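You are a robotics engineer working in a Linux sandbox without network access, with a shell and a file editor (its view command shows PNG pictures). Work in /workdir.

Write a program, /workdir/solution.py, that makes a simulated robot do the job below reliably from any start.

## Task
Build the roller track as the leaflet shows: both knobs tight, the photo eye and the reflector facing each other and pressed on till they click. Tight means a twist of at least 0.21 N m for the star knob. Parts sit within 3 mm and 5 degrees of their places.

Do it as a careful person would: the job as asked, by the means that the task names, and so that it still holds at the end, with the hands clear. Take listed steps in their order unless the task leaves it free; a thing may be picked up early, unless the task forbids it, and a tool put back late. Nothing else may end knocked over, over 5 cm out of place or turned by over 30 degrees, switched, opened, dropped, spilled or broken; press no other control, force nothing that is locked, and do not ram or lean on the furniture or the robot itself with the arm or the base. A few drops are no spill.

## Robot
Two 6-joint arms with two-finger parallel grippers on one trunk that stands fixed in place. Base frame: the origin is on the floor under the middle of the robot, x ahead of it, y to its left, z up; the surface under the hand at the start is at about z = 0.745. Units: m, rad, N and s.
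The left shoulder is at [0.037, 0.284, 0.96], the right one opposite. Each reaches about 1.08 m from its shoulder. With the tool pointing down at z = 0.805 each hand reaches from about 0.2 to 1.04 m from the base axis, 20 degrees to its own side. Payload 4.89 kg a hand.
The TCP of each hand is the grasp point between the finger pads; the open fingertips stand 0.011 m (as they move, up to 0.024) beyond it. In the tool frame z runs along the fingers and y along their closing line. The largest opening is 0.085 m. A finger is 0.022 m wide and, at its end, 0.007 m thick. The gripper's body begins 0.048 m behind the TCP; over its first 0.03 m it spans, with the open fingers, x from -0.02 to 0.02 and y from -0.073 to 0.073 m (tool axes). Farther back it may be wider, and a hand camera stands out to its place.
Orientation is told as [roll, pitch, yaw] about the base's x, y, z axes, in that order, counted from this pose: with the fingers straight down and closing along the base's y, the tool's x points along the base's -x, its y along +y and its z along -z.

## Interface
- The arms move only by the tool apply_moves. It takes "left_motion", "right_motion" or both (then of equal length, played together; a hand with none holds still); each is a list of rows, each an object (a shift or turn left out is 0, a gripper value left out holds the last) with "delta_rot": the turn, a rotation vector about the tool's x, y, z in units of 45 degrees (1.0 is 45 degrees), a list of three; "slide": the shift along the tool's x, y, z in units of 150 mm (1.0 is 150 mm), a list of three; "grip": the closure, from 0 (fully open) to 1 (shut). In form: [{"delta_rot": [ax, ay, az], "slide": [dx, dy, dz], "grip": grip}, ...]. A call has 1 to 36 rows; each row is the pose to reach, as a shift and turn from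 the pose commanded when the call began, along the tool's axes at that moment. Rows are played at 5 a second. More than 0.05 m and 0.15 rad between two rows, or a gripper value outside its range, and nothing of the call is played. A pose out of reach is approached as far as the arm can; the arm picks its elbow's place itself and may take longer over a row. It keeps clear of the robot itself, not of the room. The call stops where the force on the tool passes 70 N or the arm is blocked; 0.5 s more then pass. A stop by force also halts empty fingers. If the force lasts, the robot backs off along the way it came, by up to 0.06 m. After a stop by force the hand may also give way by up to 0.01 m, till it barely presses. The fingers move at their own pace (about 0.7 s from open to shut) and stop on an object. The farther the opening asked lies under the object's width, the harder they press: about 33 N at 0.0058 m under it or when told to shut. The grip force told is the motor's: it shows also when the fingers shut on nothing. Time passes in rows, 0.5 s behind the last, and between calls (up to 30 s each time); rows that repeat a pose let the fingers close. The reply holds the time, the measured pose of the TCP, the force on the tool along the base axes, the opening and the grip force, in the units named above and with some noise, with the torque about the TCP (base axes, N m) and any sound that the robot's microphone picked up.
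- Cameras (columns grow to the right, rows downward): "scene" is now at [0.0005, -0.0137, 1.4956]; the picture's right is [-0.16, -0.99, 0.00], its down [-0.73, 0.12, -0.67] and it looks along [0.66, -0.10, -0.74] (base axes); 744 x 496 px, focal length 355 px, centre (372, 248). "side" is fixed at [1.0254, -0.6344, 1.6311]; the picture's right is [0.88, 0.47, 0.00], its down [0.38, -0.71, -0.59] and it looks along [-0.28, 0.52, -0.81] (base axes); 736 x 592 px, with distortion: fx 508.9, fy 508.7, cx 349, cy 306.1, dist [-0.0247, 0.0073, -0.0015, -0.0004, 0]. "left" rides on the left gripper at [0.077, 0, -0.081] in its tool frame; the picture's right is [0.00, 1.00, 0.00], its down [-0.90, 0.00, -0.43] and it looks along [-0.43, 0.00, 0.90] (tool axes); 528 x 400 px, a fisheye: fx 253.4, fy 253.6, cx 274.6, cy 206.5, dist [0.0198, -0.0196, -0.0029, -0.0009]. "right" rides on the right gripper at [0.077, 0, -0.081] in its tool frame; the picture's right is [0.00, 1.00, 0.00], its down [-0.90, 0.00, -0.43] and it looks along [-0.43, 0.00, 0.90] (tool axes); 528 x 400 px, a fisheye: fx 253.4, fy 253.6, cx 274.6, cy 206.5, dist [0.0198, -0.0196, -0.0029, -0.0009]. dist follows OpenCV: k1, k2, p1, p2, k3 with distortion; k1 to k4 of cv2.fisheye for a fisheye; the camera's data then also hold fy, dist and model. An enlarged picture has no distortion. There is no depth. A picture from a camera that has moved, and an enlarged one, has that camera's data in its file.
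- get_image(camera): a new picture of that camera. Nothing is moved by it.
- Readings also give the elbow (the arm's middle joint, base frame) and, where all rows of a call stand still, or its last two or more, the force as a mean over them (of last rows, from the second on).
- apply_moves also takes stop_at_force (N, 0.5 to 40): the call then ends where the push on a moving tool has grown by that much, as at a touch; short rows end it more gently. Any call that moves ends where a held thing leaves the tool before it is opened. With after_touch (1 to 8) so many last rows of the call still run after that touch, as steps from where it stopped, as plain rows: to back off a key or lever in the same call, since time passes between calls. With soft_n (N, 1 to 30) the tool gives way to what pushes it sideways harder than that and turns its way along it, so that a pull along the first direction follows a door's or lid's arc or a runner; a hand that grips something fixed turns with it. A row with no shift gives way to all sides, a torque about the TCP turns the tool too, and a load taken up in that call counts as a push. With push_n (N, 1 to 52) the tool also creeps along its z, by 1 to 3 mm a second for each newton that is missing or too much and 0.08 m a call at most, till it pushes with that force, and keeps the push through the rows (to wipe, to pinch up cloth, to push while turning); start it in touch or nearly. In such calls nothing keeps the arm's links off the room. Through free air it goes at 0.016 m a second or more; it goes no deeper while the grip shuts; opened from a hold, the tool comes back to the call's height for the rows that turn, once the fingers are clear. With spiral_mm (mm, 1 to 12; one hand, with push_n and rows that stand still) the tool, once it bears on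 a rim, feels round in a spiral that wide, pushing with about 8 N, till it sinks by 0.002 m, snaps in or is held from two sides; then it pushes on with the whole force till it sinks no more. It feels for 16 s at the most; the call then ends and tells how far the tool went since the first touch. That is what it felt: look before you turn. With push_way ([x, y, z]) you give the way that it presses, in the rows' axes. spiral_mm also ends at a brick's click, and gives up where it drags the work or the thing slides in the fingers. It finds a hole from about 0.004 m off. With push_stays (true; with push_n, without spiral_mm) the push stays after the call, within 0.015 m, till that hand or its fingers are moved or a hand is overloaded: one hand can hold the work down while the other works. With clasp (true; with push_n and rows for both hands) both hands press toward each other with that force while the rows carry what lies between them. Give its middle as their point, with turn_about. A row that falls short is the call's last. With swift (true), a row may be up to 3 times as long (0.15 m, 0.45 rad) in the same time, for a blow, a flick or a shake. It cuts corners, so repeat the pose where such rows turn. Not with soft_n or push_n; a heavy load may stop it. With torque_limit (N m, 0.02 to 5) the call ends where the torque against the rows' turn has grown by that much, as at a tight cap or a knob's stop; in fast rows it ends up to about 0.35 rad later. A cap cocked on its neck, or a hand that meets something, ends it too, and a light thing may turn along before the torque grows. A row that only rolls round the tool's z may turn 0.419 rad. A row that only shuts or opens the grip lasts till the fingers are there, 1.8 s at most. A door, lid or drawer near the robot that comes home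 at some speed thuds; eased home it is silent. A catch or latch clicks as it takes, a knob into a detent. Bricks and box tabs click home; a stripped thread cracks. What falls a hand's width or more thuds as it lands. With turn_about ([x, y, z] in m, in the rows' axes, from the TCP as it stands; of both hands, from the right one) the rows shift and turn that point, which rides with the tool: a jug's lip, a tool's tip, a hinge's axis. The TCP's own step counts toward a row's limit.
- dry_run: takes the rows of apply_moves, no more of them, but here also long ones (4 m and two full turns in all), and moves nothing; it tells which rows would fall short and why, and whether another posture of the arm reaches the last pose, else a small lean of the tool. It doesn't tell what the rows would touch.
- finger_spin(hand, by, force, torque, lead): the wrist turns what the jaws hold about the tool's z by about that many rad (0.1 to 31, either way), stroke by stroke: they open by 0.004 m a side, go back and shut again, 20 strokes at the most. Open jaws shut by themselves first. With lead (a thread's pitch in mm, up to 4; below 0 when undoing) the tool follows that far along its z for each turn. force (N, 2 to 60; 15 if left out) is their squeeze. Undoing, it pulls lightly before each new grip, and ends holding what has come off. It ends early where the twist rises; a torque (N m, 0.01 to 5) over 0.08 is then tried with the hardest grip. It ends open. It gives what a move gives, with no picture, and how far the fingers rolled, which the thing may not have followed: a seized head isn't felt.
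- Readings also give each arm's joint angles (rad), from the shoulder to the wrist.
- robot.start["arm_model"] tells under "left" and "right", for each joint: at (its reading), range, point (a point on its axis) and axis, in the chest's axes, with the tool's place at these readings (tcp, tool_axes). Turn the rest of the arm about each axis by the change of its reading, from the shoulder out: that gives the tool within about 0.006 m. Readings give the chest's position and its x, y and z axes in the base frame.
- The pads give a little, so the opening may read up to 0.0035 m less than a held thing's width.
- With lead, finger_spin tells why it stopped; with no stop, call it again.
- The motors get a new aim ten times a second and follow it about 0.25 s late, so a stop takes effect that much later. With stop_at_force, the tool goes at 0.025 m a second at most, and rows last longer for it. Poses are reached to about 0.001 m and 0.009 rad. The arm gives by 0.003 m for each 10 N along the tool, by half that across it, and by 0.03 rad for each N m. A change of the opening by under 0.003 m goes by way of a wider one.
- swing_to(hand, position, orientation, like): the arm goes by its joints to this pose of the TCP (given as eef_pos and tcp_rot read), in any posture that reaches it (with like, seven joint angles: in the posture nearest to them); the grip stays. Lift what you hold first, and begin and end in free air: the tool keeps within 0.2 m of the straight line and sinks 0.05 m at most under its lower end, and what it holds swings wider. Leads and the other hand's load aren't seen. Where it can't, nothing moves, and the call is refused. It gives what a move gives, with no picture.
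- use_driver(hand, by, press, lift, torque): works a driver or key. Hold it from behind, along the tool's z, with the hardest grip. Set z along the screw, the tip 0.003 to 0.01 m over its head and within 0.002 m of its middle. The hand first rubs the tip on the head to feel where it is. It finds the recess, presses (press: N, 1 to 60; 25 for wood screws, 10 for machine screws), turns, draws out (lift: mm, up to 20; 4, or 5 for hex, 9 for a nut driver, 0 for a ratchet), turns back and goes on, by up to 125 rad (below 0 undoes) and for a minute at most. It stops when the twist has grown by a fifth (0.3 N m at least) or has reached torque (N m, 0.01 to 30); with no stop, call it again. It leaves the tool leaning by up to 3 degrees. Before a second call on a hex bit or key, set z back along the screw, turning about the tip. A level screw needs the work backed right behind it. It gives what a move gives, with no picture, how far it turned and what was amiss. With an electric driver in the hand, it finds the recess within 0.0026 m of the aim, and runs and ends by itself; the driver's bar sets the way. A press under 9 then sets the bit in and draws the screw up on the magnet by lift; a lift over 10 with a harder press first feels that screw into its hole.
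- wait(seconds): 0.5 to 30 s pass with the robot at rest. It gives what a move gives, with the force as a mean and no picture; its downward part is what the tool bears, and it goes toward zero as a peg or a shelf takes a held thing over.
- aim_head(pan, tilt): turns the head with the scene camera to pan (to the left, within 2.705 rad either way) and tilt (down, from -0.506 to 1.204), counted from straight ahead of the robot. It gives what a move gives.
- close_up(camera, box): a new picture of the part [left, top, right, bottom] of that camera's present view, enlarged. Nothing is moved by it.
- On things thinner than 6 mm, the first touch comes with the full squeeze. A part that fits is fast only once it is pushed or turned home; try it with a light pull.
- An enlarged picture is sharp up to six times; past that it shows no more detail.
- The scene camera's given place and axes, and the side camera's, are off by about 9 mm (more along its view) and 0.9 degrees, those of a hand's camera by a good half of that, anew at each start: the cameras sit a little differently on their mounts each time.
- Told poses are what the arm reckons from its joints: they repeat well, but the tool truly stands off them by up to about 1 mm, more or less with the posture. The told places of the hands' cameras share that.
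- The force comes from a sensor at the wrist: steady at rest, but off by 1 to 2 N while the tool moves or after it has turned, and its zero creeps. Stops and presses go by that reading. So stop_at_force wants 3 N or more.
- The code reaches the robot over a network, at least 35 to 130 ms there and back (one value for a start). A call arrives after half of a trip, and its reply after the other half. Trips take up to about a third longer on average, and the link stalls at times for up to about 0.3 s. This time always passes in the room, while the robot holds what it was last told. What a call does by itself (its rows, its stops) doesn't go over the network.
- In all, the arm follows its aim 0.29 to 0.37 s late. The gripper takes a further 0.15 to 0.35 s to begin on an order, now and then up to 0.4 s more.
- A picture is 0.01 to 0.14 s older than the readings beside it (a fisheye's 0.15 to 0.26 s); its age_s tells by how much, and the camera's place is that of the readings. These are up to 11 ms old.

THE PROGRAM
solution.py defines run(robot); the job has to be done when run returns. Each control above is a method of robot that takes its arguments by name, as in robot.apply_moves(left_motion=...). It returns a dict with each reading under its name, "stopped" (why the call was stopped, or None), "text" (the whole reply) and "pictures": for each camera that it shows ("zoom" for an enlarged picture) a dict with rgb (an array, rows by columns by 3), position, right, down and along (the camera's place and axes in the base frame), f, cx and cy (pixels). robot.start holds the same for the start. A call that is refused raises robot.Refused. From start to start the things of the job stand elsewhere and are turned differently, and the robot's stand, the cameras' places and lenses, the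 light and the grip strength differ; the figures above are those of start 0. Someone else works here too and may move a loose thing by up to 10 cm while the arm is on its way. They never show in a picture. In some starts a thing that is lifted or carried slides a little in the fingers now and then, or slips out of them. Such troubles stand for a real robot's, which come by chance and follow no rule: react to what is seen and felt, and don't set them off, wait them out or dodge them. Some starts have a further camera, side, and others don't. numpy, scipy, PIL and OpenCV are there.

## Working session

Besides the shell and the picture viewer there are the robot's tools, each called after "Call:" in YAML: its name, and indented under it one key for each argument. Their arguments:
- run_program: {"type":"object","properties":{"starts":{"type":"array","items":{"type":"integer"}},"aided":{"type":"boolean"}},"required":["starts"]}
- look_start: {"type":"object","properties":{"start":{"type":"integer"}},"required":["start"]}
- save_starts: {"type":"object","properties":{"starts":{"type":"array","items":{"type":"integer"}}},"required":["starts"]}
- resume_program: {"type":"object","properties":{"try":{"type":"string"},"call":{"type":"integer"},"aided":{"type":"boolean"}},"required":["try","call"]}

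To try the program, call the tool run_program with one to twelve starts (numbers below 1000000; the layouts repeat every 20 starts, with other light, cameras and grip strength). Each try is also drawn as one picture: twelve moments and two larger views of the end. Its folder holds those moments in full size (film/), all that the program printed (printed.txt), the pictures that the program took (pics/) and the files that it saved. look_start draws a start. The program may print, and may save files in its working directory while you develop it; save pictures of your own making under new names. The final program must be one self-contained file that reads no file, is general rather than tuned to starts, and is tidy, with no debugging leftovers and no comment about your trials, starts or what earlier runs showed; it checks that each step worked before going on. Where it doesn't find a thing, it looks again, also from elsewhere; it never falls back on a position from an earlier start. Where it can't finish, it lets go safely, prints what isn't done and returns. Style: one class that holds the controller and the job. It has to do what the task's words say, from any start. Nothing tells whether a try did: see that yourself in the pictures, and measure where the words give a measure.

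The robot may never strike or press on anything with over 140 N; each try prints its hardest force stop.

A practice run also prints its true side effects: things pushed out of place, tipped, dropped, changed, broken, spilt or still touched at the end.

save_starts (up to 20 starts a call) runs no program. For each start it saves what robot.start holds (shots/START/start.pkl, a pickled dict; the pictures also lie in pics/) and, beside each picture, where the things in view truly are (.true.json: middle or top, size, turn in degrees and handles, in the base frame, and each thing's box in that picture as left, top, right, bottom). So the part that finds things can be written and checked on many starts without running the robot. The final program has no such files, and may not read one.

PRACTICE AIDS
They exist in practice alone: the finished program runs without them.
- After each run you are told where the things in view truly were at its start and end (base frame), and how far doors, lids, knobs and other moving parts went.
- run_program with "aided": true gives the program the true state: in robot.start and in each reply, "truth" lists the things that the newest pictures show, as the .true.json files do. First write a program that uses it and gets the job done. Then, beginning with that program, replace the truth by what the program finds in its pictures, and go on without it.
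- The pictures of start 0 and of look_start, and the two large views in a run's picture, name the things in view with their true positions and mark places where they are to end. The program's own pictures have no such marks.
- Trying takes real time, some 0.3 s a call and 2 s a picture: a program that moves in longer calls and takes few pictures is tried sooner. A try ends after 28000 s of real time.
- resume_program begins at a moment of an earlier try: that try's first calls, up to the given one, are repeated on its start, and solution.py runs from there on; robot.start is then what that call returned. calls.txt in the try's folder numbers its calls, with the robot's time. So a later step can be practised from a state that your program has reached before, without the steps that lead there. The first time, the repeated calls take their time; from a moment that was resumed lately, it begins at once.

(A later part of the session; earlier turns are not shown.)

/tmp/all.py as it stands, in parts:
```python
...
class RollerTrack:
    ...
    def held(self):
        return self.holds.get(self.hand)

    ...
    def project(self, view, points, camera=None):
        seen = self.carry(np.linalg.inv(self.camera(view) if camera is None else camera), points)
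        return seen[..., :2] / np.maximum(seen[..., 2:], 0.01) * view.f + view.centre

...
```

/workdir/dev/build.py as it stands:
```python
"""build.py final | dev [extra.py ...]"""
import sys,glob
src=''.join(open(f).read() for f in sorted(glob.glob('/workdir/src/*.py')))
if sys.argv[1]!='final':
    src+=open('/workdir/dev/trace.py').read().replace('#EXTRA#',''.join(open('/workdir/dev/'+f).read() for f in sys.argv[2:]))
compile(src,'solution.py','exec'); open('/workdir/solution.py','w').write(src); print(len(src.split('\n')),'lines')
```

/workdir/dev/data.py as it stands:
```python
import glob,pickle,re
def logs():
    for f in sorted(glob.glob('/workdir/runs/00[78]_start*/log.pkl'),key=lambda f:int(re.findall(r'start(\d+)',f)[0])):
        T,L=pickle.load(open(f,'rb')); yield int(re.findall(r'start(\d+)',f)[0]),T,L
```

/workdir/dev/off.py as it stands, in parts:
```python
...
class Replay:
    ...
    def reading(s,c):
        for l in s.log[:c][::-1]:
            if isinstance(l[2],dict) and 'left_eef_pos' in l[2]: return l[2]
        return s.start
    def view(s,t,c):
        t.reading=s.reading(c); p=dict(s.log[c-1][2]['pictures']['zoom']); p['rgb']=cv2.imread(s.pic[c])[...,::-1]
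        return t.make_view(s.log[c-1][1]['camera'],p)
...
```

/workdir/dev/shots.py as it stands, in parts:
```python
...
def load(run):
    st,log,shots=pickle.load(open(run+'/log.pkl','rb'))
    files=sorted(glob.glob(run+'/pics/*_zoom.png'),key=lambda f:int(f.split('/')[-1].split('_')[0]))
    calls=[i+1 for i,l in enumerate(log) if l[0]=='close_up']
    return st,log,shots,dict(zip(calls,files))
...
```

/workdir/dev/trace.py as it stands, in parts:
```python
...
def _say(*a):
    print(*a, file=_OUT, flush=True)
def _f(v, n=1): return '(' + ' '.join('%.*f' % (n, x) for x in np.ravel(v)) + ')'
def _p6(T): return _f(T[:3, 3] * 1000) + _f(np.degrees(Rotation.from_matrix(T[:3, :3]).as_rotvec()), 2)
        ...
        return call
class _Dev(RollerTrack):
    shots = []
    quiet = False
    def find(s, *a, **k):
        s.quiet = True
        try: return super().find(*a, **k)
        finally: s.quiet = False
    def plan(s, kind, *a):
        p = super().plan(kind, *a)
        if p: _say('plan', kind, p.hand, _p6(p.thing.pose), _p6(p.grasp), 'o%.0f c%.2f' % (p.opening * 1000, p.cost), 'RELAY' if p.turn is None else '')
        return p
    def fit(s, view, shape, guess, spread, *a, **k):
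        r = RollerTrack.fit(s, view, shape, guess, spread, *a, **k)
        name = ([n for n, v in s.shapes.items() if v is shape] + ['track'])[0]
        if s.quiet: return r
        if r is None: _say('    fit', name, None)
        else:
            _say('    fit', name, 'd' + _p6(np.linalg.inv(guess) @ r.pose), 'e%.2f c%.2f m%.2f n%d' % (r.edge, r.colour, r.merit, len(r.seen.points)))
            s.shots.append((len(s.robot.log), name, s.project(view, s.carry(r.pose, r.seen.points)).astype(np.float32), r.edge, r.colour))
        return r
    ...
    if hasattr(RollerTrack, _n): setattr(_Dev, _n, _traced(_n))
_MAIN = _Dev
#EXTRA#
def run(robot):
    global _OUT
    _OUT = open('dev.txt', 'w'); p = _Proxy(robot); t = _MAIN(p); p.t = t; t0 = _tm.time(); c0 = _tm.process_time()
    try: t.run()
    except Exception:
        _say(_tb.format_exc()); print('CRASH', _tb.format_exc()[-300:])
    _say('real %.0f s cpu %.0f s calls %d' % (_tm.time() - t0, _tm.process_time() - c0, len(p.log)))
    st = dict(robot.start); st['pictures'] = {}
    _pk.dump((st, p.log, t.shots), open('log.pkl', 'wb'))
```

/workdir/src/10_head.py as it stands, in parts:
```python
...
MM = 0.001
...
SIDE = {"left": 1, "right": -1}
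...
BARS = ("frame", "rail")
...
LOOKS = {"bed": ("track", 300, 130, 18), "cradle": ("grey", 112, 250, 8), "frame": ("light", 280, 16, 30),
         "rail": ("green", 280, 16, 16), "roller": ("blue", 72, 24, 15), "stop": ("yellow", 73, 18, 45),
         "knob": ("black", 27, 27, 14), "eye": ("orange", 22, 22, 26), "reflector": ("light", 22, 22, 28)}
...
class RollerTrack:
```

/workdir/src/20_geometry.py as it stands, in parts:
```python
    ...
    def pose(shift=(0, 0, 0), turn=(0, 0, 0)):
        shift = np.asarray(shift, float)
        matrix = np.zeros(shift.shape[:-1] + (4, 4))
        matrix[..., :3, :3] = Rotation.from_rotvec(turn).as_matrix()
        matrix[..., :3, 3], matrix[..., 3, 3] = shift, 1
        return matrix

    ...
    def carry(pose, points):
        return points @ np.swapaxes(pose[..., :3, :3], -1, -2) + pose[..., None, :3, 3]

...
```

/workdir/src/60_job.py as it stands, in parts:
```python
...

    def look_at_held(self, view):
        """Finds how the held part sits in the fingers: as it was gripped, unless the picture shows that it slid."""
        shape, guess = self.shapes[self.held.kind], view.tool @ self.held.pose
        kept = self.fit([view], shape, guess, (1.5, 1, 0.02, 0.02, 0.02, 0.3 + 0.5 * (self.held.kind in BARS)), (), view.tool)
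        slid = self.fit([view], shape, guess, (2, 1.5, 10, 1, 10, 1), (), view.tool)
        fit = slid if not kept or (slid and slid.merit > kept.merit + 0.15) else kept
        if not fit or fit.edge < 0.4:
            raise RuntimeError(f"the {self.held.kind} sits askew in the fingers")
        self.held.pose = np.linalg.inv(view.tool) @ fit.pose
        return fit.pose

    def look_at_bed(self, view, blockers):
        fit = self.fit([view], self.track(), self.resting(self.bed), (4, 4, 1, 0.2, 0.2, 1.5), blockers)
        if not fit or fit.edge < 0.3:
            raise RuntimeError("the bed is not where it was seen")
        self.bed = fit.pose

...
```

```bash
cd /workdir && cat /tmp/held.py; wc -l /tmp/h.txt; cut -c1-200 /tmp/h.txt | head -150
```

```text
exec(open('/workdir/dev/off.py').read())
INV={v:k for k,v in KIND.items()}
for d in sys.argv[1:]:
    R=Replay(d); P=pickle.load(open(R.dir+'/problems.pkl','rb'))
    for p in P:
        if p['tag']!='held': continue
        t=blank(); t.mount=p['mount']; t.table_tint=p['tint']; v=R.view(t,p['call']); k=p['kind']; shape=t.shapes[k]; guess=v.tool@p['pose']
        c=t.carry(guess,shape.middle)[0]; th=min([x for x in p['truth'] if x['name']==INV[k]],key=lambda x:np.linalg.norm(x['centre']-c))
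        kept=t.fit([v],shape,guess,(1.5,1,.02,.02,.02,.3+.5*(k in BARS)),(),v.tool)
        slid=t.fit([v],shape,guess,(2,1.5,10,1,10,1),(),v.tool)
        def off(fit): return (t.carry(fit.pose,shape.middle)[0]-c)@v.tool[:3,:3]*1000
        def pit(fit): return np.degrees(Rotation.from_matrix(v.tool[:3,:3].T@fit.pose[:3,:3]@guess[:3,:3].T@v.tool[:3,:3]).as_rotvec()[1])
        print(d[-2:],p['call'],k,'true',f((th['centre']-c)@v.tool[:3,:3]*1000),th['tilt'],'kept',f(off(kept)),'%.1f e%.2f m%.2f'%(pit(kept),kept.edge,kept.merit),'slid',f(off(slid)),'%.1f e%.2f gain %.2f'%(pit(slid),slid.edge,slid.merit-kept.merit),flush=True)
145 /tmp/h.txt
21 50 frame true (0.4 -0.3 -0.5) 0 kept (-0.2 0.6 -0.0) -0.0 e0.69 m1.21 slid (0.0 0.6 -0.4) 0.3 e0.73 gain 0.15
21 70 frame true (0.5 -0.5 -0.2) 0 kept (0.2 0.5 -0.0) 0.0 e0.73 m1.33 slid (0.2 0.4 -0.1) 0.2 e0.74 gain 0.05
21 86 roller true (0.1 -0.5 0.3) 26 kept (0.3 0.4 0.0) -0.0 e0.57 m0.92 slid (-0.3 0.4 0.3) -0.8 e0.63 gain 0.20
21 100 roller true (-0.1 -0.1 0.5) 26 kept (0.3 0.4 -0.0) -0.0 e0.62 m1.05 slid (-0.0 0.4 0.4) -0.5 e0.67 gain 0.13
21 115 roller true (0.5 0.4 0.8) 4 kept (0.4 0.4 -0.0) -0.0 e0.59 m1.01 slid (-0.0 0.4 0.2) -0.6 e0.67 gain 0.17
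21 135 roller true (1.1 -0.4 -2.4) 1 kept (-0.7 0.4 -0.0) -0.0 e0.56 m0.90 slid (0.4 0.5 -1.7) 0.7 e0.63 gain 0.23
21 151 roller true (1.0 -0.3 -0.5) 21 kept (-0.3 0.5 -0.0) -0.0 e0.61 m0.98 slid (0.5 0.6 -1.2) 0.2 e0.66 gain 0.14
21 166 stop true (0.4 -0.7 -0.2) 0 kept (-0.0 0.7 0.0) 0.0 e0.76 m1.24 slid (-0.2 0.6 0.2) 0.3 e0.75 gain 0.05
21 183 rail true (1.0 0.8 -0.3) 0 kept (-0.1 0.7 -0.0) 0.0 e0.78 m1.36 slid (-0.3 0.8 -0.7) 0.1 e0.77 gain 0.04
21 230 rail true (1.1 0.4 0.1) 0 kept (-0.0 0.6 -0.0) 0.0 e0.78 m1.44 slid (0.3 0.6 0.2) 0.2 e0.80 gain 0.00
21 246 knob true (-0.2 -0.7 0.1) 0 kept (-0.1 0.4 0.0) 0.0 e0.62 m1.10 slid (-0.0 0.4 0.0) 0.3 e0.60 gain 0.01
21 265 knob true (0.4 0.4 -0.1) 1 kept (-0.3 0.3 -0.0) -0.0 e0.76 m1.24 slid (-0.1 0.3 -0.3) 0.2 e0.71 gain -0.02
21 282 eye true (0.6 -0.0 0.4) 0 kept (-0.3 0.5 0.0) -0.0 e0.71 m1.06 slid (-1.6 0.4 1.9) 1.7 e0.77 gain 0.10
21 306 reflector true (0.3 0.9 0.2) 0 kept (-0.4 0.7 -0.0) -0.0 e0.61 m0.98 slid (-0.5 0.7 0.1) -1.0 e0.63 gain 0.06
22 48 frame true (-0.5 -0.5 -0.1) 0 kept (-0.5 0.3 -0.0) -0.0 e0.74 m1.26 slid (-0.3 0.3 -0.5) 0.1 e0.80 gain 0.25
22 66 frame true (-0.1 -0.5 0.4) 0 kept (-0.2 0.4 -0.0) -0.0 e0.71 m1.22 slid (-0.0 0.4 -0.5) 0.1 e0.79 gain 0.24
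22 111 roller true (0.6 -0.3 -1.8) 26 kept (-1.0 0.3 -0.0) -0.0 e0.59 m0.92 slid (0.7 0.2 -1.6) 0.4 e0.65 gain 0.23
22 125 roller true (0.8 0.4 -1.8) 6 kept (-1.5 0.3 -0.0) 0.0 e0.58 m0.89 slid (0.7 0.1 -1.9) 0.6 e0.65 gain 0.28
22 140 roller true (-0.1 0.2 0.6) 1 kept (-0.0 0.1 -0.0) -0.0 e0.62 m1.00 slid (-0.4 0.1 0.2) -0.6 e0.66 gain 0.14
22 155 roller true (-0.0 0.1 -0.3) 1 kept (-0.1 0.1 -0.0) -0.0 e0.63 m1.02 slid (-0.3 0.1 0.1) -0.5 e0.66 gain 0.10
22 171 roller true (0.7 -0.3 -2.3) 21 kept (-0.5 0.5 0.0) 0.0 e0.61 m1.09 slid (0.4 0.1 -2.3) 0.5 e0.67 gain 0.08
22 185 stop true (0.0 0.2 -0.0) 0 kept (0.1 0.1 0.0) 0.0 e0.77 m1.31 slid (-0.0 0.2 0.5) 0.3 e0.78 gain 0.08
22 201 rail true (0.5 0.3 0.6) 0 kept (0.6 0.1 0.0) -0.0 e0.75 m1.38 slid (0.5 0.1 0.0) 0.0 e0.78 gain 0.03
22 222 rail true (-0.7 -0.5 -0.5) 0 kept (-0.5 0.5 -0.0) 0.0 e0.75 m1.41 slid (-0.5 0.5 -0.1) -0.0 e0.75 gain -0.02
22 267 knob true (-0.2 -0.3 -0.4) 1 kept (-0.3 0.2 0.0) 0.0 e0.77 m1.29 slid (-0.3 0.2 -0.1) 0.3 e0.76 gain 0.01
22 285 knob true (-0.3 0.2 -0.1) 0 kept (-0.2 0.2 -0.0) 0.0 e0.65 m1.11 slid (-0.0 0.2 -0.2) 0.4 e0.65 gain 0.01
22 302 eye true (-0.8 -0.4 -0.4) 0 kept (-0.8 0.4 0.0) -0.0 e0.71 m1.02 slid (-1.6 0.3 1.3) -0.3 e0.74 gain 0.19
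22 317 reflector true (-0.5 0.2 2.6) 2 kept (0.1 0.0 0.0) -0.0 e0.53 m0.82 slid (-2.2 0.3 4.6) 3.0 e0.79 gain 0.48
24 48 frame true (0.2 -0.1 0.7) 0 kept (-0.6 -0.1 -0.0) -0.0 e0.66 m1.09 slid (0.1 -0.0 -1.0) 0.2 e0.79 gain 0.36
24 64 frame true (-0.0 -0.5 0.4) 0 kept (-0.9 -0.0 -0.0) -0.0 e0.70 m1.16 slid (-0.1 -0.0 -1.0) 0.5 e0.81 gain 0.32
24 102 frame true (3.7 0.2 -17.5) 0 kept (-0.6 -1.3 -0.0) 0.0 e0.26 m0.49 slid (1.8 0.1 -17.1) -0.6 e0.53 gain 0.34
24 133 frame true (0.5 0.3 -0.4) 0 kept (-1.2 0.0 -0.0) -0.0 e0.70 m1.13 slid (-0.5 0.0 -1.0) 0.4 e0.79 gain 0.32
25 47 frame true (-1.0 1.2 -0.2) 0 kept (-0.5 0.3 -0.0) 0.0 e0.77 m1.29 slid (-0.5 0.3 -0.1) 0.1 e0.76 gain 0.05
25 63 frame true (-0.5 0.5 0.0) 0 kept (-0.4 0.3 -0.0) 0.0 e0.77 m1.35 slid (-0.2 0.3 -0.3) 0.2 e0.79 gain 0.10
25 80 roller true (1.0 0.1 -0.8) 24 kept (-0.4 0.4 -0.0) -0.0 e0.67 m1.05 slid (0.5 0.3 -1.1) 0.4 e0.70 gain 0.17
25 94 roller true (1.3 0.2 -0.7) 26 kept (-0.1 0.4 -0.0) -0.0 e0.66 m1.05 slid (0.6 0.3 -0.9) 0.3 e0.69 gain 0.17
25 115 roller true (1.0 0.1 -1.7) 26 kept (-0.4 0.1 -0.0) -0.0 e0.61 m0.91 slid (0.7 0.2 -1.7) 0.5 e0.67 gain 0.27
25 132 roller true (1.4 -0.0 -2.7) 3 kept (-0.3 -0.0 -0.0) -0.0 e0.55 m0.85 slid (1.3 0.2 -2.5) 1.0 e0.68 gain 0.35
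25 148 roller true (0.1 -0.8 -0.2) 4 kept (0.1 0.2 -0.0) -0.0 e0.65 m1.11 slid (0.2 0.2 -0.4) -0.3 e0.67 gain 0.11
25 162 stop true (0.3 -0.2 -0.1) 0 kept (0.2 0.4 0.0) 0.0 e0.75 m1.26 slid (-0.2 0.4 0.7) 0.3 e0.77 gain 0.11
25 179 rail true (-0.1 -0.5 -0.2) 0 kept (0.2 0.1 0.0) 0.0 e0.78 m1.36 slid (0.2 0.1 0.7) 0.5 e0.78 gain 0.01
25 201 rail true (-0.6 0.2 0.4) 0 kept (-0.2 0.3 0.0) -0.0 e0.78 m1.37 slid (-0.1 0.3 0.8) 0.3 e0.80 gain 0.04
25 266 knob true (0.2 -0.1 -0.8) 1 kept (-0.2 0.3 -0.0) -0.0 e0.77 m1.25 slid (-0.0 0.2 -0.3) -0.1 e0.78 gain 0.10
25 283 knob true (-0.5 -0.5 0.2) 1 kept (-0.4 0.0 -0.0) 0.0 e0.67 m1.11 slid (-0.1 0.1 -0.4) 0.4 e0.63 gain -0.03
25 304 eye true (0.8 0.6 0.3) 1 kept (0.3 0.3 0.0) 0.0 e0.73 m1.15 slid (-0.4 0.3 1.1) 0.9 e0.79 gain 0.13
25 318 reflector true (-0.4 0.1 0.6) 0 kept (0.8 0.1 0.0) -0.0 e0.61 m0.92 slid (-0.3 0.5 0.8) -1.6 e0.81 gain 0.39
27 47 frame true (0.3 -0.8 -0.5) 0 kept (0.3 -0.2 -0.0) 0.0 e0.75 m1.23 slid (0.3 -0.2 -0.5) -0.0 e0.78 gain 0.19
27 63 frame true (0.2 -0.3 -0.2) 0 kept (0.5 -0.3 -0.0) 0.0 e0.77 m1.23 slid (0.5 -0.3 -0.6) -0.1 e0.78 gain 0.21
27 85 roller true (0.8 -0.3 -0.7) 27 kept (-0.4 -0.6 -0.0) -0.0 e0.54 m0.85 slid (0.7 -0.5 -1.5) 0.4 e0.57 gain 0.20
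27 99 roller true (1.0 0.7 -1.0) 3 kept (-0.4 -0.4 -0.0) -0.0 e0.70 m1.10 slid (0.2 -0.4 -0.6) 0.2 e0.70 gain 0.05
27 114 roller true (0.7 0.2 0.1) 24 kept (-0.4 -0.5 -0.0) -0.0 e0.62 m0.95 slid (-0.5 -0.5 -0.1) -0.3 e0.64 gain 0.04
27 130 roller true (0.9 -0.2 -0.6) 2 kept (-0.3 -0.4 -0.0) -0.0 e0.53 m0.86 slid (0.4 -0.5 -1.2) 0.2 e0.62 gain 0.22
27 144 roller true (0.5 -0.2 0.8) 3 kept (0.6 -0.7 -0.0) -0.0 e0.62 m1.11 slid (0.6 -0.7 -0.3) -0.1 e0.63 gain 0.07
27 158 stop true (0.1 0.4 6.1) 0 kept (0.3 -0.3 0.0) 0.0 e0.48 m0.72 slid (0.1 -0.2 7.2) 0.2 e0.70 gain 0.47
27 174 rail true (-0.4 -0.0 -0.2) 0 kept (-0.1 -0.4 0.0) 0.0 e0.78 m1.40 slid (-0.1 -0.4 0.4) 0.3 e0.78 gain 0.01
27 180 rail true (0.4 0.9 -0.8) 1 kept (-0.2 0.0 0.0) -0.0 e0.76 m1.32 slid (-0.0 0.0 -0.5) -1.0 e0.79 gain 0.10
27 199 rail true (-0.0 -0.7 -0.1) 0 kept (0.3 -0.2 -0.0) 0.0 e0.80 m1.41 slid (0.2 -0.2 -0.1) 0.1 e0.81 gain -0.02
27 209 rail true (0.2 -0.3 2.9) 4 kept (0.3 0.3 -0.0) 0.0 e0.69 m1.17 slid (0.3 -0.1 2.8) 3.8 e0.80 gain 0.21
27 219 rail true (0.4 0.6 2.4) 4 kept (-0.3 0.3 -0.0) 0.0 e0.68 m1.18 slid (0.2 -0.1 2.6) 3.9 e0.82 gain 0.23
27 236 knob true (-0.2 0.1 -0.3) 0 kept (-0.1 -0.3 -0.0) -0.0 e0.72 m1.17 slid (0.3 -0.3 -0.4) 0.2 e0.69 gain -0.03
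27 255 knob true (0.7 0.1 -0.1) 1 kept (-0.3 -0.3 -0.0) -0.0 e0.58 m0.97 slid (-0.2 -0.3 -0.2) -0.0 e0.60 gain 0.03
27 279 eye true (0.8 -0.5 11.1) 2 kept (1.2 -0.7 0.0) 0.0 e0.42 m0.70 slid (-1.2 -0.5 12.5) -0.5 e0.81 gain 0.63
27 294 reflector true (-0.6 0.2 -0.1) 0 kept (-0.8 -0.4 0.0) -0.0 e0.59 m1.06 slid (-1.6 -0.4 0.8) 1.1 e0.64 gain 0.16
28 47 frame true (0.5 -0.2 0.6) 0 kept (0.4 -0.1 -0.0) -0.0 e0.73 m1.14 slid (0.7 -0.2 -0.5) 0.1 e0.76 gain 0.16
28 63 frame true (-0.5 0.3 -0.4) 0 kept (0.2 -0.1 -0.0) -0.0 e0.71 m1.06 slid (0.5 -0.1 -0.7) -0.0 e0.77 gain 0.25
28 80 roller true (0.1 0.6 -0.9) 4 kept (0.1 -0.2 -0.0) -0.0 e0.57 m0.88 slid (1.2 -0.1 -1.9) 0.7 e0.67 gain 0.34
28 95 roller true (-0.0 -0.3 -0.5) 27 kept (-0.1 -0.2 -0.0) -0.0 e0.57 m0.96 slid (0.6 -0.1 -1.3) 0.5 e0.64 gain 0.25
28 111 roller true (-0.0 0.1 -0.9) 21 kept (0.1 -0.1 -0.0) 0.0 e0.54 m0.87 slid (0.7 -0.1 -1.3) 0.2 e0.61 gain 0.29
28 125 roller true (-0.4 0.2 0.2) 1 kept (0.0 -0.1 -0.0) -0.0 e0.63 m1.04 slid (0.3 -0.1 -0.6) 0.0 e0.65 gain 0.15
28 141 roller true (0.1 -0.5 -1.7) 1 kept (-0.1 -0.1 -0.0) -0.0 e0.55 m0.90 slid (1.3 -0.1 -2.2) 1.1 e0.66 gain 0.27
28 156 stop true (0.7 0.2 -0.0) 0 kept (0.5 -0.0 0.0) 0.0 e0.73 m1.23 slid (0.5 0.0 0.6) -0.8 e0.76 gain 0.08
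28 173 rail true (-0.2 0.4 0.5) 0 kept (0.4 -0.2 -0.0) 0.0 e0.75 m1.29 slid (0.4 0.0 1.7) 0.9 e0.77 gain 0.06
28 179 rail true (-0.7 -0.1 -0.2) 0 kept (0.0 -0.0 -0.0) 0.0 e0.76 m1.29 slid (0.0 0.1 1.6) 0.8 e0.78 gain 0.06
28 195 rail true (0.1 -0.1 -0.0) 0 kept (0.6 0.0 -0.0) 0.0 e0.75 m1.28 slid (0.4 0.0 1.5) 1.0 e0.77 gain 0.07
28 211 knob true (-0.3 0.4 0.2) 1 kept (-0.1 -0.1 -0.0) -0.0 e0.59 m0.97 slid (0.3 -0.1 -0.4) 0.2 e0.61 gain 0.04
28 255 knob true (-0.3 0.1 -0.5) 1 kept (-0.0 -0.0 0.0) 0.0 e0.63 m1.06 slid (-0.3 -0.0 0.4) -0.1 e0.63 gain 0.04
28 272 eye true (0.4 0.0 0.3) 0 kept (-0.1 -0.1 0.0) 0.0 e0.66 m1.10 slid (-1.1 0.1 1.9) 1.0 e0.74 gain 0.19
28 287 reflector true (-1.4 0.2 0.2) 0 kept (-0.9 0.3 0.0) -0.0 e0.57 m0.83 slid (-2.2 0.0 2.3) 0.3 e0.74 gain 0.33
30 48 frame true (1.1 0.6 0.1) 0 kept (-0.7 0.2 -0.0) -0.0 e0.68 m1.11 slid (-0.0 0.2 -0.7) 0.3 e0.75 gain 0.25
30 56 frame true (1.0 -0.5 0.7) 0 kept (0.0 -0.0 -0.0) -0.0 e0.75 m1.33 slid (0.0 0.0 -0.1) -0.0 e0.75 gain 0.01
30 74 frame true (0.6 0.0 0.2) 0 kept (-0.7 0.2 -0.0) -0.0 e0.69 m1.10 slid (-0.1 0.2 -0.8) 0.3 e0.75 gain 0.26
30 80 frame true (1.0 -0.0 1.2) 0 kept (-0.0 -0.0 -0.0) -0.0 e0.77 m1.35 slid (-0.0 0.0 -0.1) -0.1 e0.77 gain 0.02
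30 86 frame true (1.6 0.3 0.7) 1 kept (-0.0 -0.0 -0.0) -0.0 e0.76 m1.36 slid (0.0 0.0 -0.0) -0.0 e0.76 gain -0.00
30 102 roller true (2.3 0.0 -1.3) 22 kept (-0.9 0.2 -0.0) -0.0 e0.58 m0.87 slid (0.8 0.3 -2.0) 0.9 e0.63 gain 0.20
30 117 roller true (1.4 -0.5 -1.3) 5 kept (-0.9 0.3 -0.0) -0.0 e0.58 m0.91 slid (0.3 0.2 -1.6) 0.5 e0.61 gain 0.16
30 137 roller true (-0.5 -0.6 2.0) 26 kept (0.6 0.9 0.0) 0.0 e0.58 m0.97 slid (-0.2 0.9 1.2) -0.7 e0.61 gain 0.19
30 151 roller true (0.5 -0.5 -1.8) 1 kept (-0.7 1.1 -0.0) -0.0 e0.59 m0.90 slid (0.7 0.9 -2.2) 0.8 e0.61 gain 0.22
30 166 roller true (1.5 0.4 0.3) 5 kept (0.2 0.8 -0.0) -0.0 e0.67 m1.22 slid (-0.0 0.8 0.4) -0.3 e0.65 gain 0.01
30 183 stop true (0.1 -0.4 -0.4) 0 kept (-0.3 1.1 0.0) 0.0 e0.76 m1.23 slid (-0.4 1.4 0.3) 0.1 e0.77 gain 0.13
30 200 rail true (0.7 -0.4 0.1) 0 kept (0.0 1.0 -0.0) 0.0 e0.79 m1.37 slid (-0.2 1.0 -0.6) 0.1 e0.78 gain 0.06
30 224 rail true (0.5 0.5 -0.6) 0 kept (-0.2 0.2 -0.0) 0.0 e0.76 m1.28 slid (-0.5 0.2 -1.9) -0.3 e0.78 gain 0.12
30 241 knob true (0.7 -0.4 -0.3) 1 kept (-0.5 0.2 -0.0) 0.0 e0.70 m1.16 slid (-0.1 0.2 -0.4) 0.5 e0.69 gain -0.01
30 258 knob true (0.4 -0.5 -0.5) 1 kept (-0.3 0.2 -0.0) 0.0 e0.73 m1.19 slid (0.0 0.2 -0.4) 0.8 e0.70 gain -0.02
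30 276 eye true (0.2 0.1 -0.6) 0 kept (-1.3 0.2 -0.0) 0.0 e0.69 m1.08 slid (-1.6 0.1 0.7) 0.6 e0.75 gain 0.13
30 291 reflector true (1.1 -0.0 0.1) 0 kept (-0.4 0.1 -0.0) 0.0 e0.70 m1.16 slid (0.2 0.3 -0.6) -2.0 e0.75 gain 0.17
31 47 frame true (0.1 0.1 0.1) 0 kept (-0.2 -0.2 -0.0) 0.0 e0.75 m1.36 slid (-0.1 -0.1 -0.1) 0.1 e0.76 gain 0.02
31 63 frame true (-0.1 0.5 -0.3) 0 kept (0.0 -0.0 -0.0) 0.0 e0.75 m1.25 slid (0.1 -0.0 -0.3) 0.1 e0.78 gain 0.14
31 69 frame true (-0.2 -0.1 0.4) 0 kept (-0.0 0.0 -0.0) -0.0 e0.76 m1.36 slid (-0.0 0.0 -0.1) -0.0 e0.76 gain -0.01
31 86 roller true (0.4 0.3 1.4) 4 kept (0.7 -0.2 -0.0) -0.0 e0.59 m0.89 slid (-0.3 -0.1 1.0) -1.1 e0.63 gain 0.22
31 100 roller true (0.3 0.3 0.8) 1 kept (0.6 -0.2 0.0) -0.0 e0.63 m1.01 slid (0.0 -0.2 0.7) -0.5 e0.65 gain 0.08
31 114 roller true (0.1 0.3 0.9) 1 kept (0.5 -0.1 -0.0) -0.0 e0.59 m0.98 slid (-0.2 -0.1 0.7) -0.6 e0.64 gain 0.08
31 133 roller true (0.1 -0.0 1.5) 2 kept (0.9 0.4 -0.0) -0.0 e0.57 m0.86 slid (-0.1 0.2 1.0) -0.8 e0.61 gain 0.17
31 175 roller true (-0.3 -0.3 2.0) 155 kept (0.7 -0.0 0.0) 0.0 e0.54 m0.83 slid (-0.9 -0.2 1.9) -1.3 e0.62 gain 0.25
31 191 stop true (0.4 -0.5 0.1) 0 kept (0.4 -0.4 0.0) 0.0 e0.76 m1.22 slid (0.3 -0.3 0.1) 0.4 e0.77 gain 0.10
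31 207 rail true (-0.2 0.0 0.7) 0 kept (-0.2 -0.1 -0.0) 0.0 e0.72 m1.26 slid (-0.3 -0.1 0.3) 0.2 e0.72 gain -0.01
31 253 rail true (-0.1 0.2 0.2) 0 kept (0.4 0.2 -0.0) 0.0 e0.72 m1.27 slid (0.3 0.2 0.1) 0.3 e0.72 gain 0.01
31 271 knob true (-0.1 -0.0 -0.0) 1 kept (0.0 0.1 -0.0) 0.0 e0.65 m1.04 slid (0.3 0.1 -0.3) 0.4 e0.64 gain -0.02
31 288 knob true (-0.3 0.0 -0.1) 1 kept (-0.1 0.1 0.0) 0.0 e0.69 m1.07 slid (-0.6 0.2 0.6) -0.1 e0.67 gain 0.03
31 306 eye true (-0.9 0.2 0.2) 0 kept (-0.8 0.2 0.0) -0.0 e0.69 m0.99 slid (-1.5 0.1 1.7) 1.7 e0.72 gain 0.20
31 320 reflector true (-0.4 0.3 0.5) 0 kept (0.1 0.4 0.0) -0.0 e0.72 m1.03 slid (-1.3 0.1 2.0) 1.1 e0.74 gain 0.25
32 47 frame true (0.2 -0.1 0.2) 0 kept (0.4 -0.1 -0.0) 0.0 e0.70 m1.11 slid (0.3 -0.1 -0.6) -0.1 e0.73 gain 0.23
32 65 frame true (0.3 -0.5 0.1) 0 kept (0.5 -0.1 -0.0) 0.0 e0.72 m1.18 slid (0.4 -0.1 -0.5) -0.2 e0.75 gain 0.18
32 75 frame true (-0.1 -0.3 0.8) 2 kept (-1.1 0.1 0.0) -0.0 e0.54 m0.95 slid (0.1 -0.0 -0.2) 2.2 e0.74 gain 0.38
32 92 roller true (1.1 0.1 -2.1) 26 kept (-1.0 0.0 -0.0) -0.0 e0.54 m0.76 slid (0.9 -0.1 -2.6) 0.9 e0.63 gain 0.28
32 111 roller true (0.2 -0.9 -1.1) 3 kept (-0.4 -0.1 -0.0) -0.0 e0.56 m0.91 slid (0.5 -0.3 -1.3) 0.4 e0.60 gain 0.15
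32 127 roller true (0.6 -1.1 0.1) 1 kept (-0.0 -0.6 -0.0) -0.0 e0.61 m1.00 slid (0.5 -0.3 -0.8) 0.2 e0.60 gain 0.05
32 143 roller true (1.3 0.6 -0.6) 31 kept (-0.2 -0.3 -0.0) -0.0 e0.60 m0.98 slid (0.5 -0.4 -1.3) 0.4 e0.62 gain 0.13
32 157 roller true (1.3 -0.8 -0.0) 26 kept (1.1 -0.4 0.0) 0.0 e0.57 m0.98 slid (1.0 -0.3 -0.4) 2.1 e0.65 gain 0.23
32 173 stop true (1.0 -0.1 -0.3) 0 kept (0.2 -0.4 0.0) 0.0 e0.78 m1.33 slid (0.2 -0.4 -0.0) 0.4 e0.78 gain 0.04
32 179 stop true (0.8 -0.5 -0.2) 0 kept (0.2 -0.0 -0.0) -0.0 e0.78 m1.34 slid (0.1 -0.0 -0.0) 0.3 e0.77 gain -0.00
32 185 stop true (1.0 -0.3 0.1) 0 kept (0.0 0.0 -0.0) 0.0 e0.75 m1.32 slid (0.1 -0.0 -0.1) 0.2 e0.76 gain 0.01
32 221 stop true (0.2 0.4 -0.6) 0 kept (0.2 0.1 -0.0) 0.0 e0.76 m1.30 slid (0.4 0.1 -0.2) 0.3 e0.76 gain 0.02
32 238 rail true (-0.3 0.0 0.6) 0 kept (0.1 -0.0 -0.0) 0.0 e0.78 m1.38 slid (-0.0 -0.1 0.6) 0.7 e0.77 gain 0.00
32 290 rail true (0.9 0.0 -0.1) 0 kept (0.1 -0.2 -0.0) 0.0 e0.77 m1.36 slid (0.0 -0.2 -0.3) 0.3 e0.77 gain 0.03
32 297 rail true (0.5 0.4 -0.4) 0 kept (0.0 -0.0 -0.0) 0.0 e0.76 m1.38 slid (0.0 -0.0 -0.4) -0.1 e0.77 gain 0.00
32 303 rail true (0.5 0.6 -0.3) 0 kept (-0.0 -0.0 0.0) -0.0 e0.76 m1.37 slid (0.1 -0.0 0.4) 0.0 e0.78 gain 0.02
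32 321 knob true (-0.1 0.4 -0.3) 0 kept (-0.9 -0.3 -0.0) 0.0 e0.69 m1.18 slid (-0.8 -0.3 -0.2) 0.4 e0.68 gain -0.03
32 340 knob true (0.4 0.7 -0.6) 1 kept (-1.0 -0.2 -0.0) -0.0 e0.58 m0.98 slid (-0.4 -0.3 -0.7) 0.4 e0.60 gain 0.06
32 359 eye true (0.5 -0.7 0.2) 0 kept (-0.4 -0.3 -0.0) -0.0 e0.75 m1.23 slid (-1.0 -0.3 0.6) 1.2 e0.77 gain 0.14
32 373 reflector true (-0.5 -0.5 0.1) 0 kept (-0.5 -0.4 0.0) -0.0 e0.72 m1.13 slid (-2.2 -0.3 1.6) -1.4 e0.78 gain 0.15
34 47 frame true (0.1 0.3 -0.3) 0 kept (-0.0 0.1 -0.0) 0.0 e0.70 m1.21 slid (0.0 0.1 -0.2) 0.1 e0.71 gain 0.06
34 55 frame true (-0.1 0.2 2.3) 0 kept (0.4 -0.1 0.0) -0.0 e0.59 m0.97 slid (-0.1 -0.2 2.5) -0.1 e0.75 gain 0.35
34 72 frame true (-0.5 -0.1 0.0) 0 kept (-0.4 -0.1 -0.0) 0.0 e0.74 m1.22 slid (-0.3 -0.1 -0.3) 0.2 e0.75 gain 0.09
34 92 roller true (1.2 0.2 -1.2) 4 kept (-0.1 -0.0 0.0) 0.0 e0.61 m0.93 slid (0.9 -0.1 -1.0) 1.0 e0.65 gain 0.14
34 109 roller true (0.5 0.1 -1.3) 0 kept (-0.2 -0.0 -0.0) -0.0 e0.59 m0.89 slid (1.0 -0.1 -1.7) 0.7 e0.63 gain 0.16
34 126 roller true (-0.0 0.1 -0.1) 1 kept (-0.2 -0.1 -0.0) -0.0 e0.62 m0.99 slid (-0.2 -0.1 -0.3) -0.2 e0.63 gain 0.06
34 166 roller true (-0.2 -0.4 -0.1) 1 kept (-0.2 -0.2 -0.0) -0.0 e0.62 m1.02 slid (-0.4 -0.2 0.0) -0.6 e0.64 gain 0.09
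34 173 roller true (-0.6 0.1 0.3) 1 kept (-0.4 -0.0 0.0) 0.0 e0.63 m1.04 slid (-0.2 0.0 0.1) 0.6 e0.66 gain 0.10
34 178 roller true (0.0 0.2 0.4) 0 kept (-0.1 0.0 0.0) 0.0 e0.64 m1.08 slid (0.1 0.0 -0.0) 0.4 e0.66 gain 0.06
34 250 roller true (-0.8 -0.0 1.7) 4 kept (0.4 -0.1 0.0) -0.0 e0.55 m0.89 slid (-0.8 0.1 1.2) -1.3 e0.61 gain 0.16
34 255 roller true (-0.0 -0.5 0.1) 4 kept (-0.1 -0.0 0.0) 0.0 e0.61 m1.01 slid (0.0 -0.0 -0.1) 0.3 e0.61 gain 0.05
34 260 roller true (0.6 -0.3 0.1) 4 kept (-0.0 0.0 0.0) 0.0 e0.63 m1.08 slid (0.1 0.0 -0.1) 0.3 e0.63 gain 0.03
34 298 roller true (1.0 -0.1 -1.5) 4 kept (-0.2 0.1 -0.0) -0.0 e0.56 m0.84 slid (0.8 0.0 -1.7) 0.5 e0.62 gain 0.26
34 304 roller true (0.1 0.3 0.0) 4 kept (-0.2 0.0 0.0) 0.0 e0.63 m1.04 slid (-0.0 -0.0 -0.1) 0.4 e0.63 gain 0.07
34 309 roller true (-0.0 0.5 0.1) 4 kept (-0.1 -0.0 0.0) 0.0 e0.61 m1.01 slid (0.1 -0.0 -0.2) 0.5 e0.61 gain 0.08
```

```bash
cd /workdir && cat dev/shots.py dev/ins.py dev/sv0.py dev/plans.py; ls runs; ls runs/013_start21 | head -20; nproc; free -g
```

```text
"""shots.py run_dir first_call last_call [names] -> /tmp/m.png of fit overlays"""
import sys,pickle,glob,cv2,numpy as np
sys.path.insert(0,'/workdir/dev'); from mont import mont
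def load(run):
    st,log,shots=pickle.load(open(run+'/log.pkl','rb'))
    files=sorted(glob.glob(run+'/pics/*_zoom.png'),key=lambda f:int(f.split('/')[-1].split('_')[0]))
    calls=[i+1 for i,l in enumerate(log) if l[0]=='close_up']
    return st,log,shots,dict(zip(calls,files))
if __name__=='__main__':
    run=glob.glob('/workdir/runs/'+sys.argv[1]+'*')[0]; st,log,shots,pic=load(run)
    want=[c for c in pic if any((int(a.split('-')[0])<=c<=int(a.split('-')[-1])) for a in sys.argv[2].split(','))]
    size=int(sys.argv[3]) if len(sys.argv)>3 else 528; ims=[]
    for c in want:
        im=cv2.resize(cv2.imread(pic[c])[...,::-1].copy(),(size,size),interpolation=cv2.INTER_CUBIC if size>528 else cv2.INTER_AREA); k=size/528
        for j,s in enumerate([s for s in shots if s[0]==c][:16]):
            if len(sys.argv)>4: break
            for u in (s[2]+.5)*k-.5: cv2.circle(im,(int(u[0]*16),int(u[1]*16)),10,[(255,0,0),(255,255,0),(255,0,255)][j%3],-1,cv2.LINE_AA,4)
        ims.append(im)
    mont(ims,min(len(ims),1600//size),'/tmp/m.png',labels=want)
"""ins.py RUN kinds [all] : one line per insert"""
import sys,glob,re
kinds=sys.argv[2].split(',')
for d in sorted(glob.glob(f'/workdir/runs/{sys.argv[1]}*')):
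    L=open(d+'/dev.txt').read().split('\n'); i=0
    for i,l in enumerate(L):
        if l.startswith('> insert'):
            j=i+1
            while j<len(L) and not L[j].startswith(('< LEFT','! insert')): j+=1
            if j>=len(L): continue
            B=L[i:j]; fits=[b for b in B if 'fit ' in b]; kind=fits[0].split()[1] if fits else '?'
            if kind not in kinds: continue
            rows=[b for b in B if 'stop_at_force' in b]; P=[[float(x) for x in re.search(r'\} \(([^)]*)\)',r).group(1).split()] for r in rows]
            left=float(L[j].split()[-1]) if 'LEFT' in L[j] else None
            st=[round(p[2]-P[-1][2]+(left or 0),1) for p,r in zip(P,rows) if 'stopped' in r]
            if len(sys.argv)<4 and len(st)<=1 and left is not None and left<3: continue
            dx=[round(P[-1][k]-P[0][k],1) for k in (0,1)] if P else None
            print(d[-7:],re.search(r'#(\d+) (\w)',B[1]).groups(),kind,'LEFT',left,'stops',st,'dxy',dx,*[re.search(r'd\(.*\)',x).group(0)+x.split()[-2] for x in fits[:2] if 'None' not in x])
exec(open('/workdir/dev/off.py').read())
from data import logs
def setup(s,T,L,cal=True):
    t=blank(); t.loose,t.built,t.clutter,t.held=[],[],[],None
    V=[mk(t,l) for l in L if l[0] in('survey','cal')]
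    t.bed=truepose(t,[th for th in T if th['name']=='track bed'][0])
    if cal:
        for h in SIDE: recal(t,h,[v for v in V if v.tag=='cal' and v.hand==h])
    return t,V
import json
def truth(s,extra=()):
    T={}
    for f in glob.glob(f'/workdir/shots/{s%20}/pics/*.true.json'):
        d=json.load(open(f)); d=d if isinstance(d,list) else d.get('things',d)
        for th in d: T[(th['name'],tuple(np.round(th['centre'],2)))]=th
    for th in extra:
        if all(k[0]!=th['name'] or np.linalg.norm(np.array(v['centre'])-th['centre'])>.01 for k,v in T.items()): T[(th['name'],tuple(np.round(th['centre'],2)))]=th
    return list(T.values())
exec(open('/workdir/dev/sv0.py').read())
from multiprocessing import Pool
def one(s):
    t=blank(); T=truth(s); t0=time.time()
    if os.path.exists(f'/tmp/sv{s}.pkl'): t.mount,t.bed,t.loose,t.room,t.clutter,t.table=pickle.load(open(f'/tmp/sv{s}.pkl','rb'))
    else:
        t.bed=[truepose(t,th) for th in T if th['name']=='track bed'][0]; t.table=np.ones(t.grid.shape[:2],bool)
        t.loose=[Record(kind=KIND[th['name']],pose=truepose(t,th)) for th in T if KIND.get(th['name'],'bed')!='bed']
    out=[]; t.hand='right'
    for kind,place in t.steps():
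        for k in range(3):
            p=t.plan(kind,place,[x for x in t.loose if x.kind==kind])
            if p is None: out.append(kind[:3]+':NONE'); break
            t.hand=p.hand; t.loose=[x for x in t.loose if x is not p.thing]
            lean=np.degrees(np.arccos(-p.grasp[2,2].clip(-1,1)))
            out.append(p.hand[0]+('%.1f'%p.cost)+('^%.0f'%lean if lean>1 else '')+('R' if p.turn is None else ''))
            if p.turn is not None: break
            t.held=Record(kind=kind,width=p.width,pose=np.linalg.inv(p.grasp)); t.loose.append(Record(kind=kind,pose=t.free_spot(place))); t.held=None
        t.built.append((kind,place))
    return '%2d %s %.0fs'%(s,' '.join(out),time.time()-t0)
for l in Pool(2).imap(one,range(20)): print(l)
002_start0
003_start0
004_start0
005_start0
006_start0
007_start1
007_start2
008_start10
008_start11
008_start13
008_start14
008_start17
008_start3
008_start4
008_start5
008_start6
008_start9
009_start0
010_start0
011_start0
011_start1
011_start2
011_start3
012_start0
012_start3
012_start4
012_start5
013_start21
013_start22
013_start24
013_start25
013_start27
013_start28
013_start30
013_start31
013_start32
013_start34
014_start24
015_start24
calls.txt
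dev.txt
film
film.png
log.pkl
pics
printed.txt
problems.pkl
solution.py
2
               total        used        free      shared  buff/cache   available
Mem:               3           0           3           0           0           3
Swap:              0           0           0
```

```bash
cd /workdir && python3 - <<'E'
import re
p='src/60_job.py'; s=open(p).read()
old=s[s.index("    def look_at_held"):s.index("    def look_at_bed")]
new='''    def look_at_held(self, view):
        """Finds how the held part sits in the fingers: as it was gripped, unless the picture shows that it slid."""
        kind, shape, guess = self.held.kind, self.shapes[self.held.kind], view.tool @ self.held.pose
        fit = self.fit([view], shape, guess, (2 if LOOKS[kind][1] > 60 else 0.7, 1.5, 10, 1, 10, 1), (), view.tool)
        kept = self.fit([view], shape, guess, (1.5, 1, 0.02, 0.02, 0.02, 0.8 if kind in BARS else 0.3), (), view.tool)
        if fit and kept and kind != "roller":
            slide = np.abs(self.carry(fit.pose - kept.pose, shape.corners)[:, 2]).max()
            fit = fit if slide > 3 * MM and fit.merit > kept.merit + 0.15 else kept
        if not fit or fit.edge < 0.4:
            raise RuntimeError(f"the {kind} sits askew in the fingers")
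        self.held.pose = np.linalg.inv(view.tool) @ fit.pose
        return fit.pose

'''
open(p,'w').write(s.replace(old,new))
p='dev/trace.py'; s=open(p).read()
old=s[s.index("class _Dev"):s.index("_MAIN = _Dev")]
new='''import copy as _cp
class _Dev(RollerTrack):
    shots = []
    states = []
    quiet = 0
    def snap(s, tag, *a):
        keep = {k: getattr(s, k) for k in ('mount', 'table_tint', 'steps', 'holds', 'hand', 'bed', 'room', 'clutter', 'loose', 'failures', 'aim', 'surveys', 'told_mount')}
        keep['table'] = None if s.table is None else np.packbits(s.table)
        s.states.append((tag, len(s.robot.log), _pk.dumps((keep, a)), s.robot.truth))
    def find(s, *a, **k):
        s.quiet += 1
        try: return super().find(*a, **k)
        finally: s.quiet -= 1
    def recognise(s, views, kind, point):
        s.snap('recognise', kind, point); s.quiet += 1; c0 = _tm.process_time()
        try: r = super().recognise(views, kind, point)
        finally: s.quiet -= 1
        _say('  recognised', kind, 'cpu %.0f' % (_tm.process_time() - c0), r and (_p6(r.pose), 'up', _f(r.pose[2, :3], 2), 'e%.2f c%.2f m%.2f n%d' % (r.edge, r.colour, r.merit, r.count)), s.true(kind, point))
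        if r: s.overlay(kind, r)
        return r
    def true(s, kind, point):
        T = [x for x in s.robot.truth or () if kind in x['name'] and 'cradle' not in x['name']]
        if not T: return ''
        x = min(T, key=lambda x: np.linalg.norm(np.array(x['centre']) - point))
        return 'TRUE %s yaw %s tilt %s' % (_f(np.array(x['centre']) * 1000), x['yaw'], x.get('tilt'))
    def free_spot(s):
        s.snap('free_spot'); s.quiet += 1; c0 = _tm.process_time()
        try: r = super().free_spot()
        finally: s.quiet -= 1
        _say('  spot', _p6(r), 'cpu %.0f' % (_tm.process_time() - c0)); return r
    def plan(s, kind, *a):
        p = super().plan(kind, *a)
        if p and not s.quiet: _say('plan', kind, p.hand, _p6(p.thing.pose), _p6(p.grasp), 'o%.0f c%.2f' % (p.opening * 1000, p.cost), '' if p.onward else 'RELAY')
        return p
    def plan_rescue(s, thing):
        p = super().plan_rescue(thing)
        if p and not s.quiet: _say('plan_rescue', thing.kind, p.hand, _p6(thing.pose @ p.grasp), 'w%.0f o%.0f c%.2f' % (p.width * 1000, p.opening * 1000, p.cost), 'up', p.up, 'handed' * p.handed, 'onward' * bool(p.onward))
        return p
    def make_view(s, *a):
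        v = super().make_view(*a); v.call = len(s.robot.log); return v
    def overlay(s, name, r):
        for q in r.sights: s.shots.append((q.view.call, name, s.project(q.view, s.carry(r.pose, q.points)).astype(np.float32), r.edge, r.colour))
    def fit(s, views, shape, guess, spread, *a, **k):
        r = RollerTrack.fit(s, views, shape, guess, spread, *a, **k)
        name = ([n for n, v in s.shapes.items() if v is shape] + ['track'])[0]
        if s.quiet: return r
        if r is None: _say('    fit', name, None)
        else:
            _say('    fit', name, 'd' + _p6(np.linalg.inv(guess) @ r.pose), 'e%.2f c%.2f m%.2f n%d' % (r.edge, r.colour, r.merit, r.count))
            s.overlay(name, r)
        return r
def _traced(name):
    def method(s, *a, **k):
        _say('>', name, *[x if isinstance(x, (str, int, float)) else getattr(x, 'kind', '') for x in a], 't=%.0f' % s.reading['time_s'])
        if name in ('survey', 'check', 'advance', 'insert', 'rescue'): s.snap(name, *a)
        try:
            r = getattr(super(_Dev, s), name)(*a, **k)
            if name == 'lower': _say('< LEFT', s.held.kind, '%.1f' % r)
            if name == 'survey':
                _say('< bed', _p6(s.bed), [_p6(np.linalg.inv(s.told_mount) @ s.mount[h]) for h in SIDE], 'clutter', len(s.clutter))
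                for t in s.loose: _say('<   ', t.kind, _p6(t.pose), 'STRAY' * bool(t.stray))
            return r
        except Exception as e:
            _say('!', name, repr(e)); raise
    return method
for _n in ('survey', 'calibrate', 'approach', 'take', 'insert', 'lower', 'set_down', 'tighten', 'press_on', 'check', 'examine', 'rescue', 'resume', 'hand_over', 'recover', 'advance', 'audit', 'tap'):
    if hasattr(RollerTrack, _n): setattr(_Dev, _n, _traced(_n))
'''
s=s.replace(old,new).replace("_pk.dump((st, p.log, t.shots), open('log.pkl', 'wb'))","_pk.dump((st, p.log, t.shots), open('log.pkl', 'wb')); _pk.dump(t.states, open('states.pkl', 'wb'))")
open(p,'w').write(s)
E
python3 dev/build.py dev
python3 - <<'E'
import pickle
P=pickle.load(open('/workdir/runs/013_start25/problems.pkl','rb'))
print([(p['tag'],p['call']) for p in P]); print({k:type(v) for k,v in P[-1].items()}); print([p for p in P if p['tag']=='check'][0].keys(), [p for p in P if p['tag']=='survey'][0].keys(), [p for p in P if p['tag']=='cal'][0].keys())
E
ls /tmp/*.py
```

```text
1365 lines
[('cal', 27), ('cal', 39), ('survey', 39), ('held', 47), ('check', 55), ('held', 63), ('check', 71), ('held', 80), ('check', 86), ('held', 94), ('check', 101), ('held', 115), ('check', 122), ('held', 132), ('check', 139), ('held', 148), ('check', 154), ('held', 162), ('check', 170), ('held', 179), ('check', 187), ('held', 201), ('check', 209), ('survey', 235), ('survey', 255), ('held', 266), ('check', 275), ('held', 283), ('check', 292), ('held', 304), ('check', 310), ('held', 318), ('check', 324)]
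{'tag': <class 'str'>, 'call': <class 'int'>, 'hand': <class 'str'>, 'mount': <class 'dict'>, 'bed': <class 'numpy.ndarray'>, 'built': <class 'list'>, 'truth': <class 'list'>, 'tint': <class 'dict'>, 'loose': <class 'list'>, 'kind': <class 'str'>, 'place': <class 'numpy.ndarray'>}
dict_keys(['tag', 'call', 'hand', 'mount', 'bed', 'built', 'truth', 'tint', 'loose', 'kind', 'place']) dict_keys(['tag', 'call', 'hand', 'mount', 'bed', 'built', 'truth', 'tint', 'loose']) dict_keys(['tag', 'call', 'hand', 'mount', 'bed', 'built', 'truth', 'tint', 'loose'])
/tmp/a.py
/tmp/all.py
/tmp/b.py
/tmp/c.py
/tmp/cal.py
/tmp/cal2.py
/tmp/held.py
/tmp/lay.py
/tmp/o.py
/tmp/q.py
/tmp/rep.py
/tmp/slides.py
/tmp/stud.py
/tmp/t.py
/tmp/tr.py
/tmp/v.py
```

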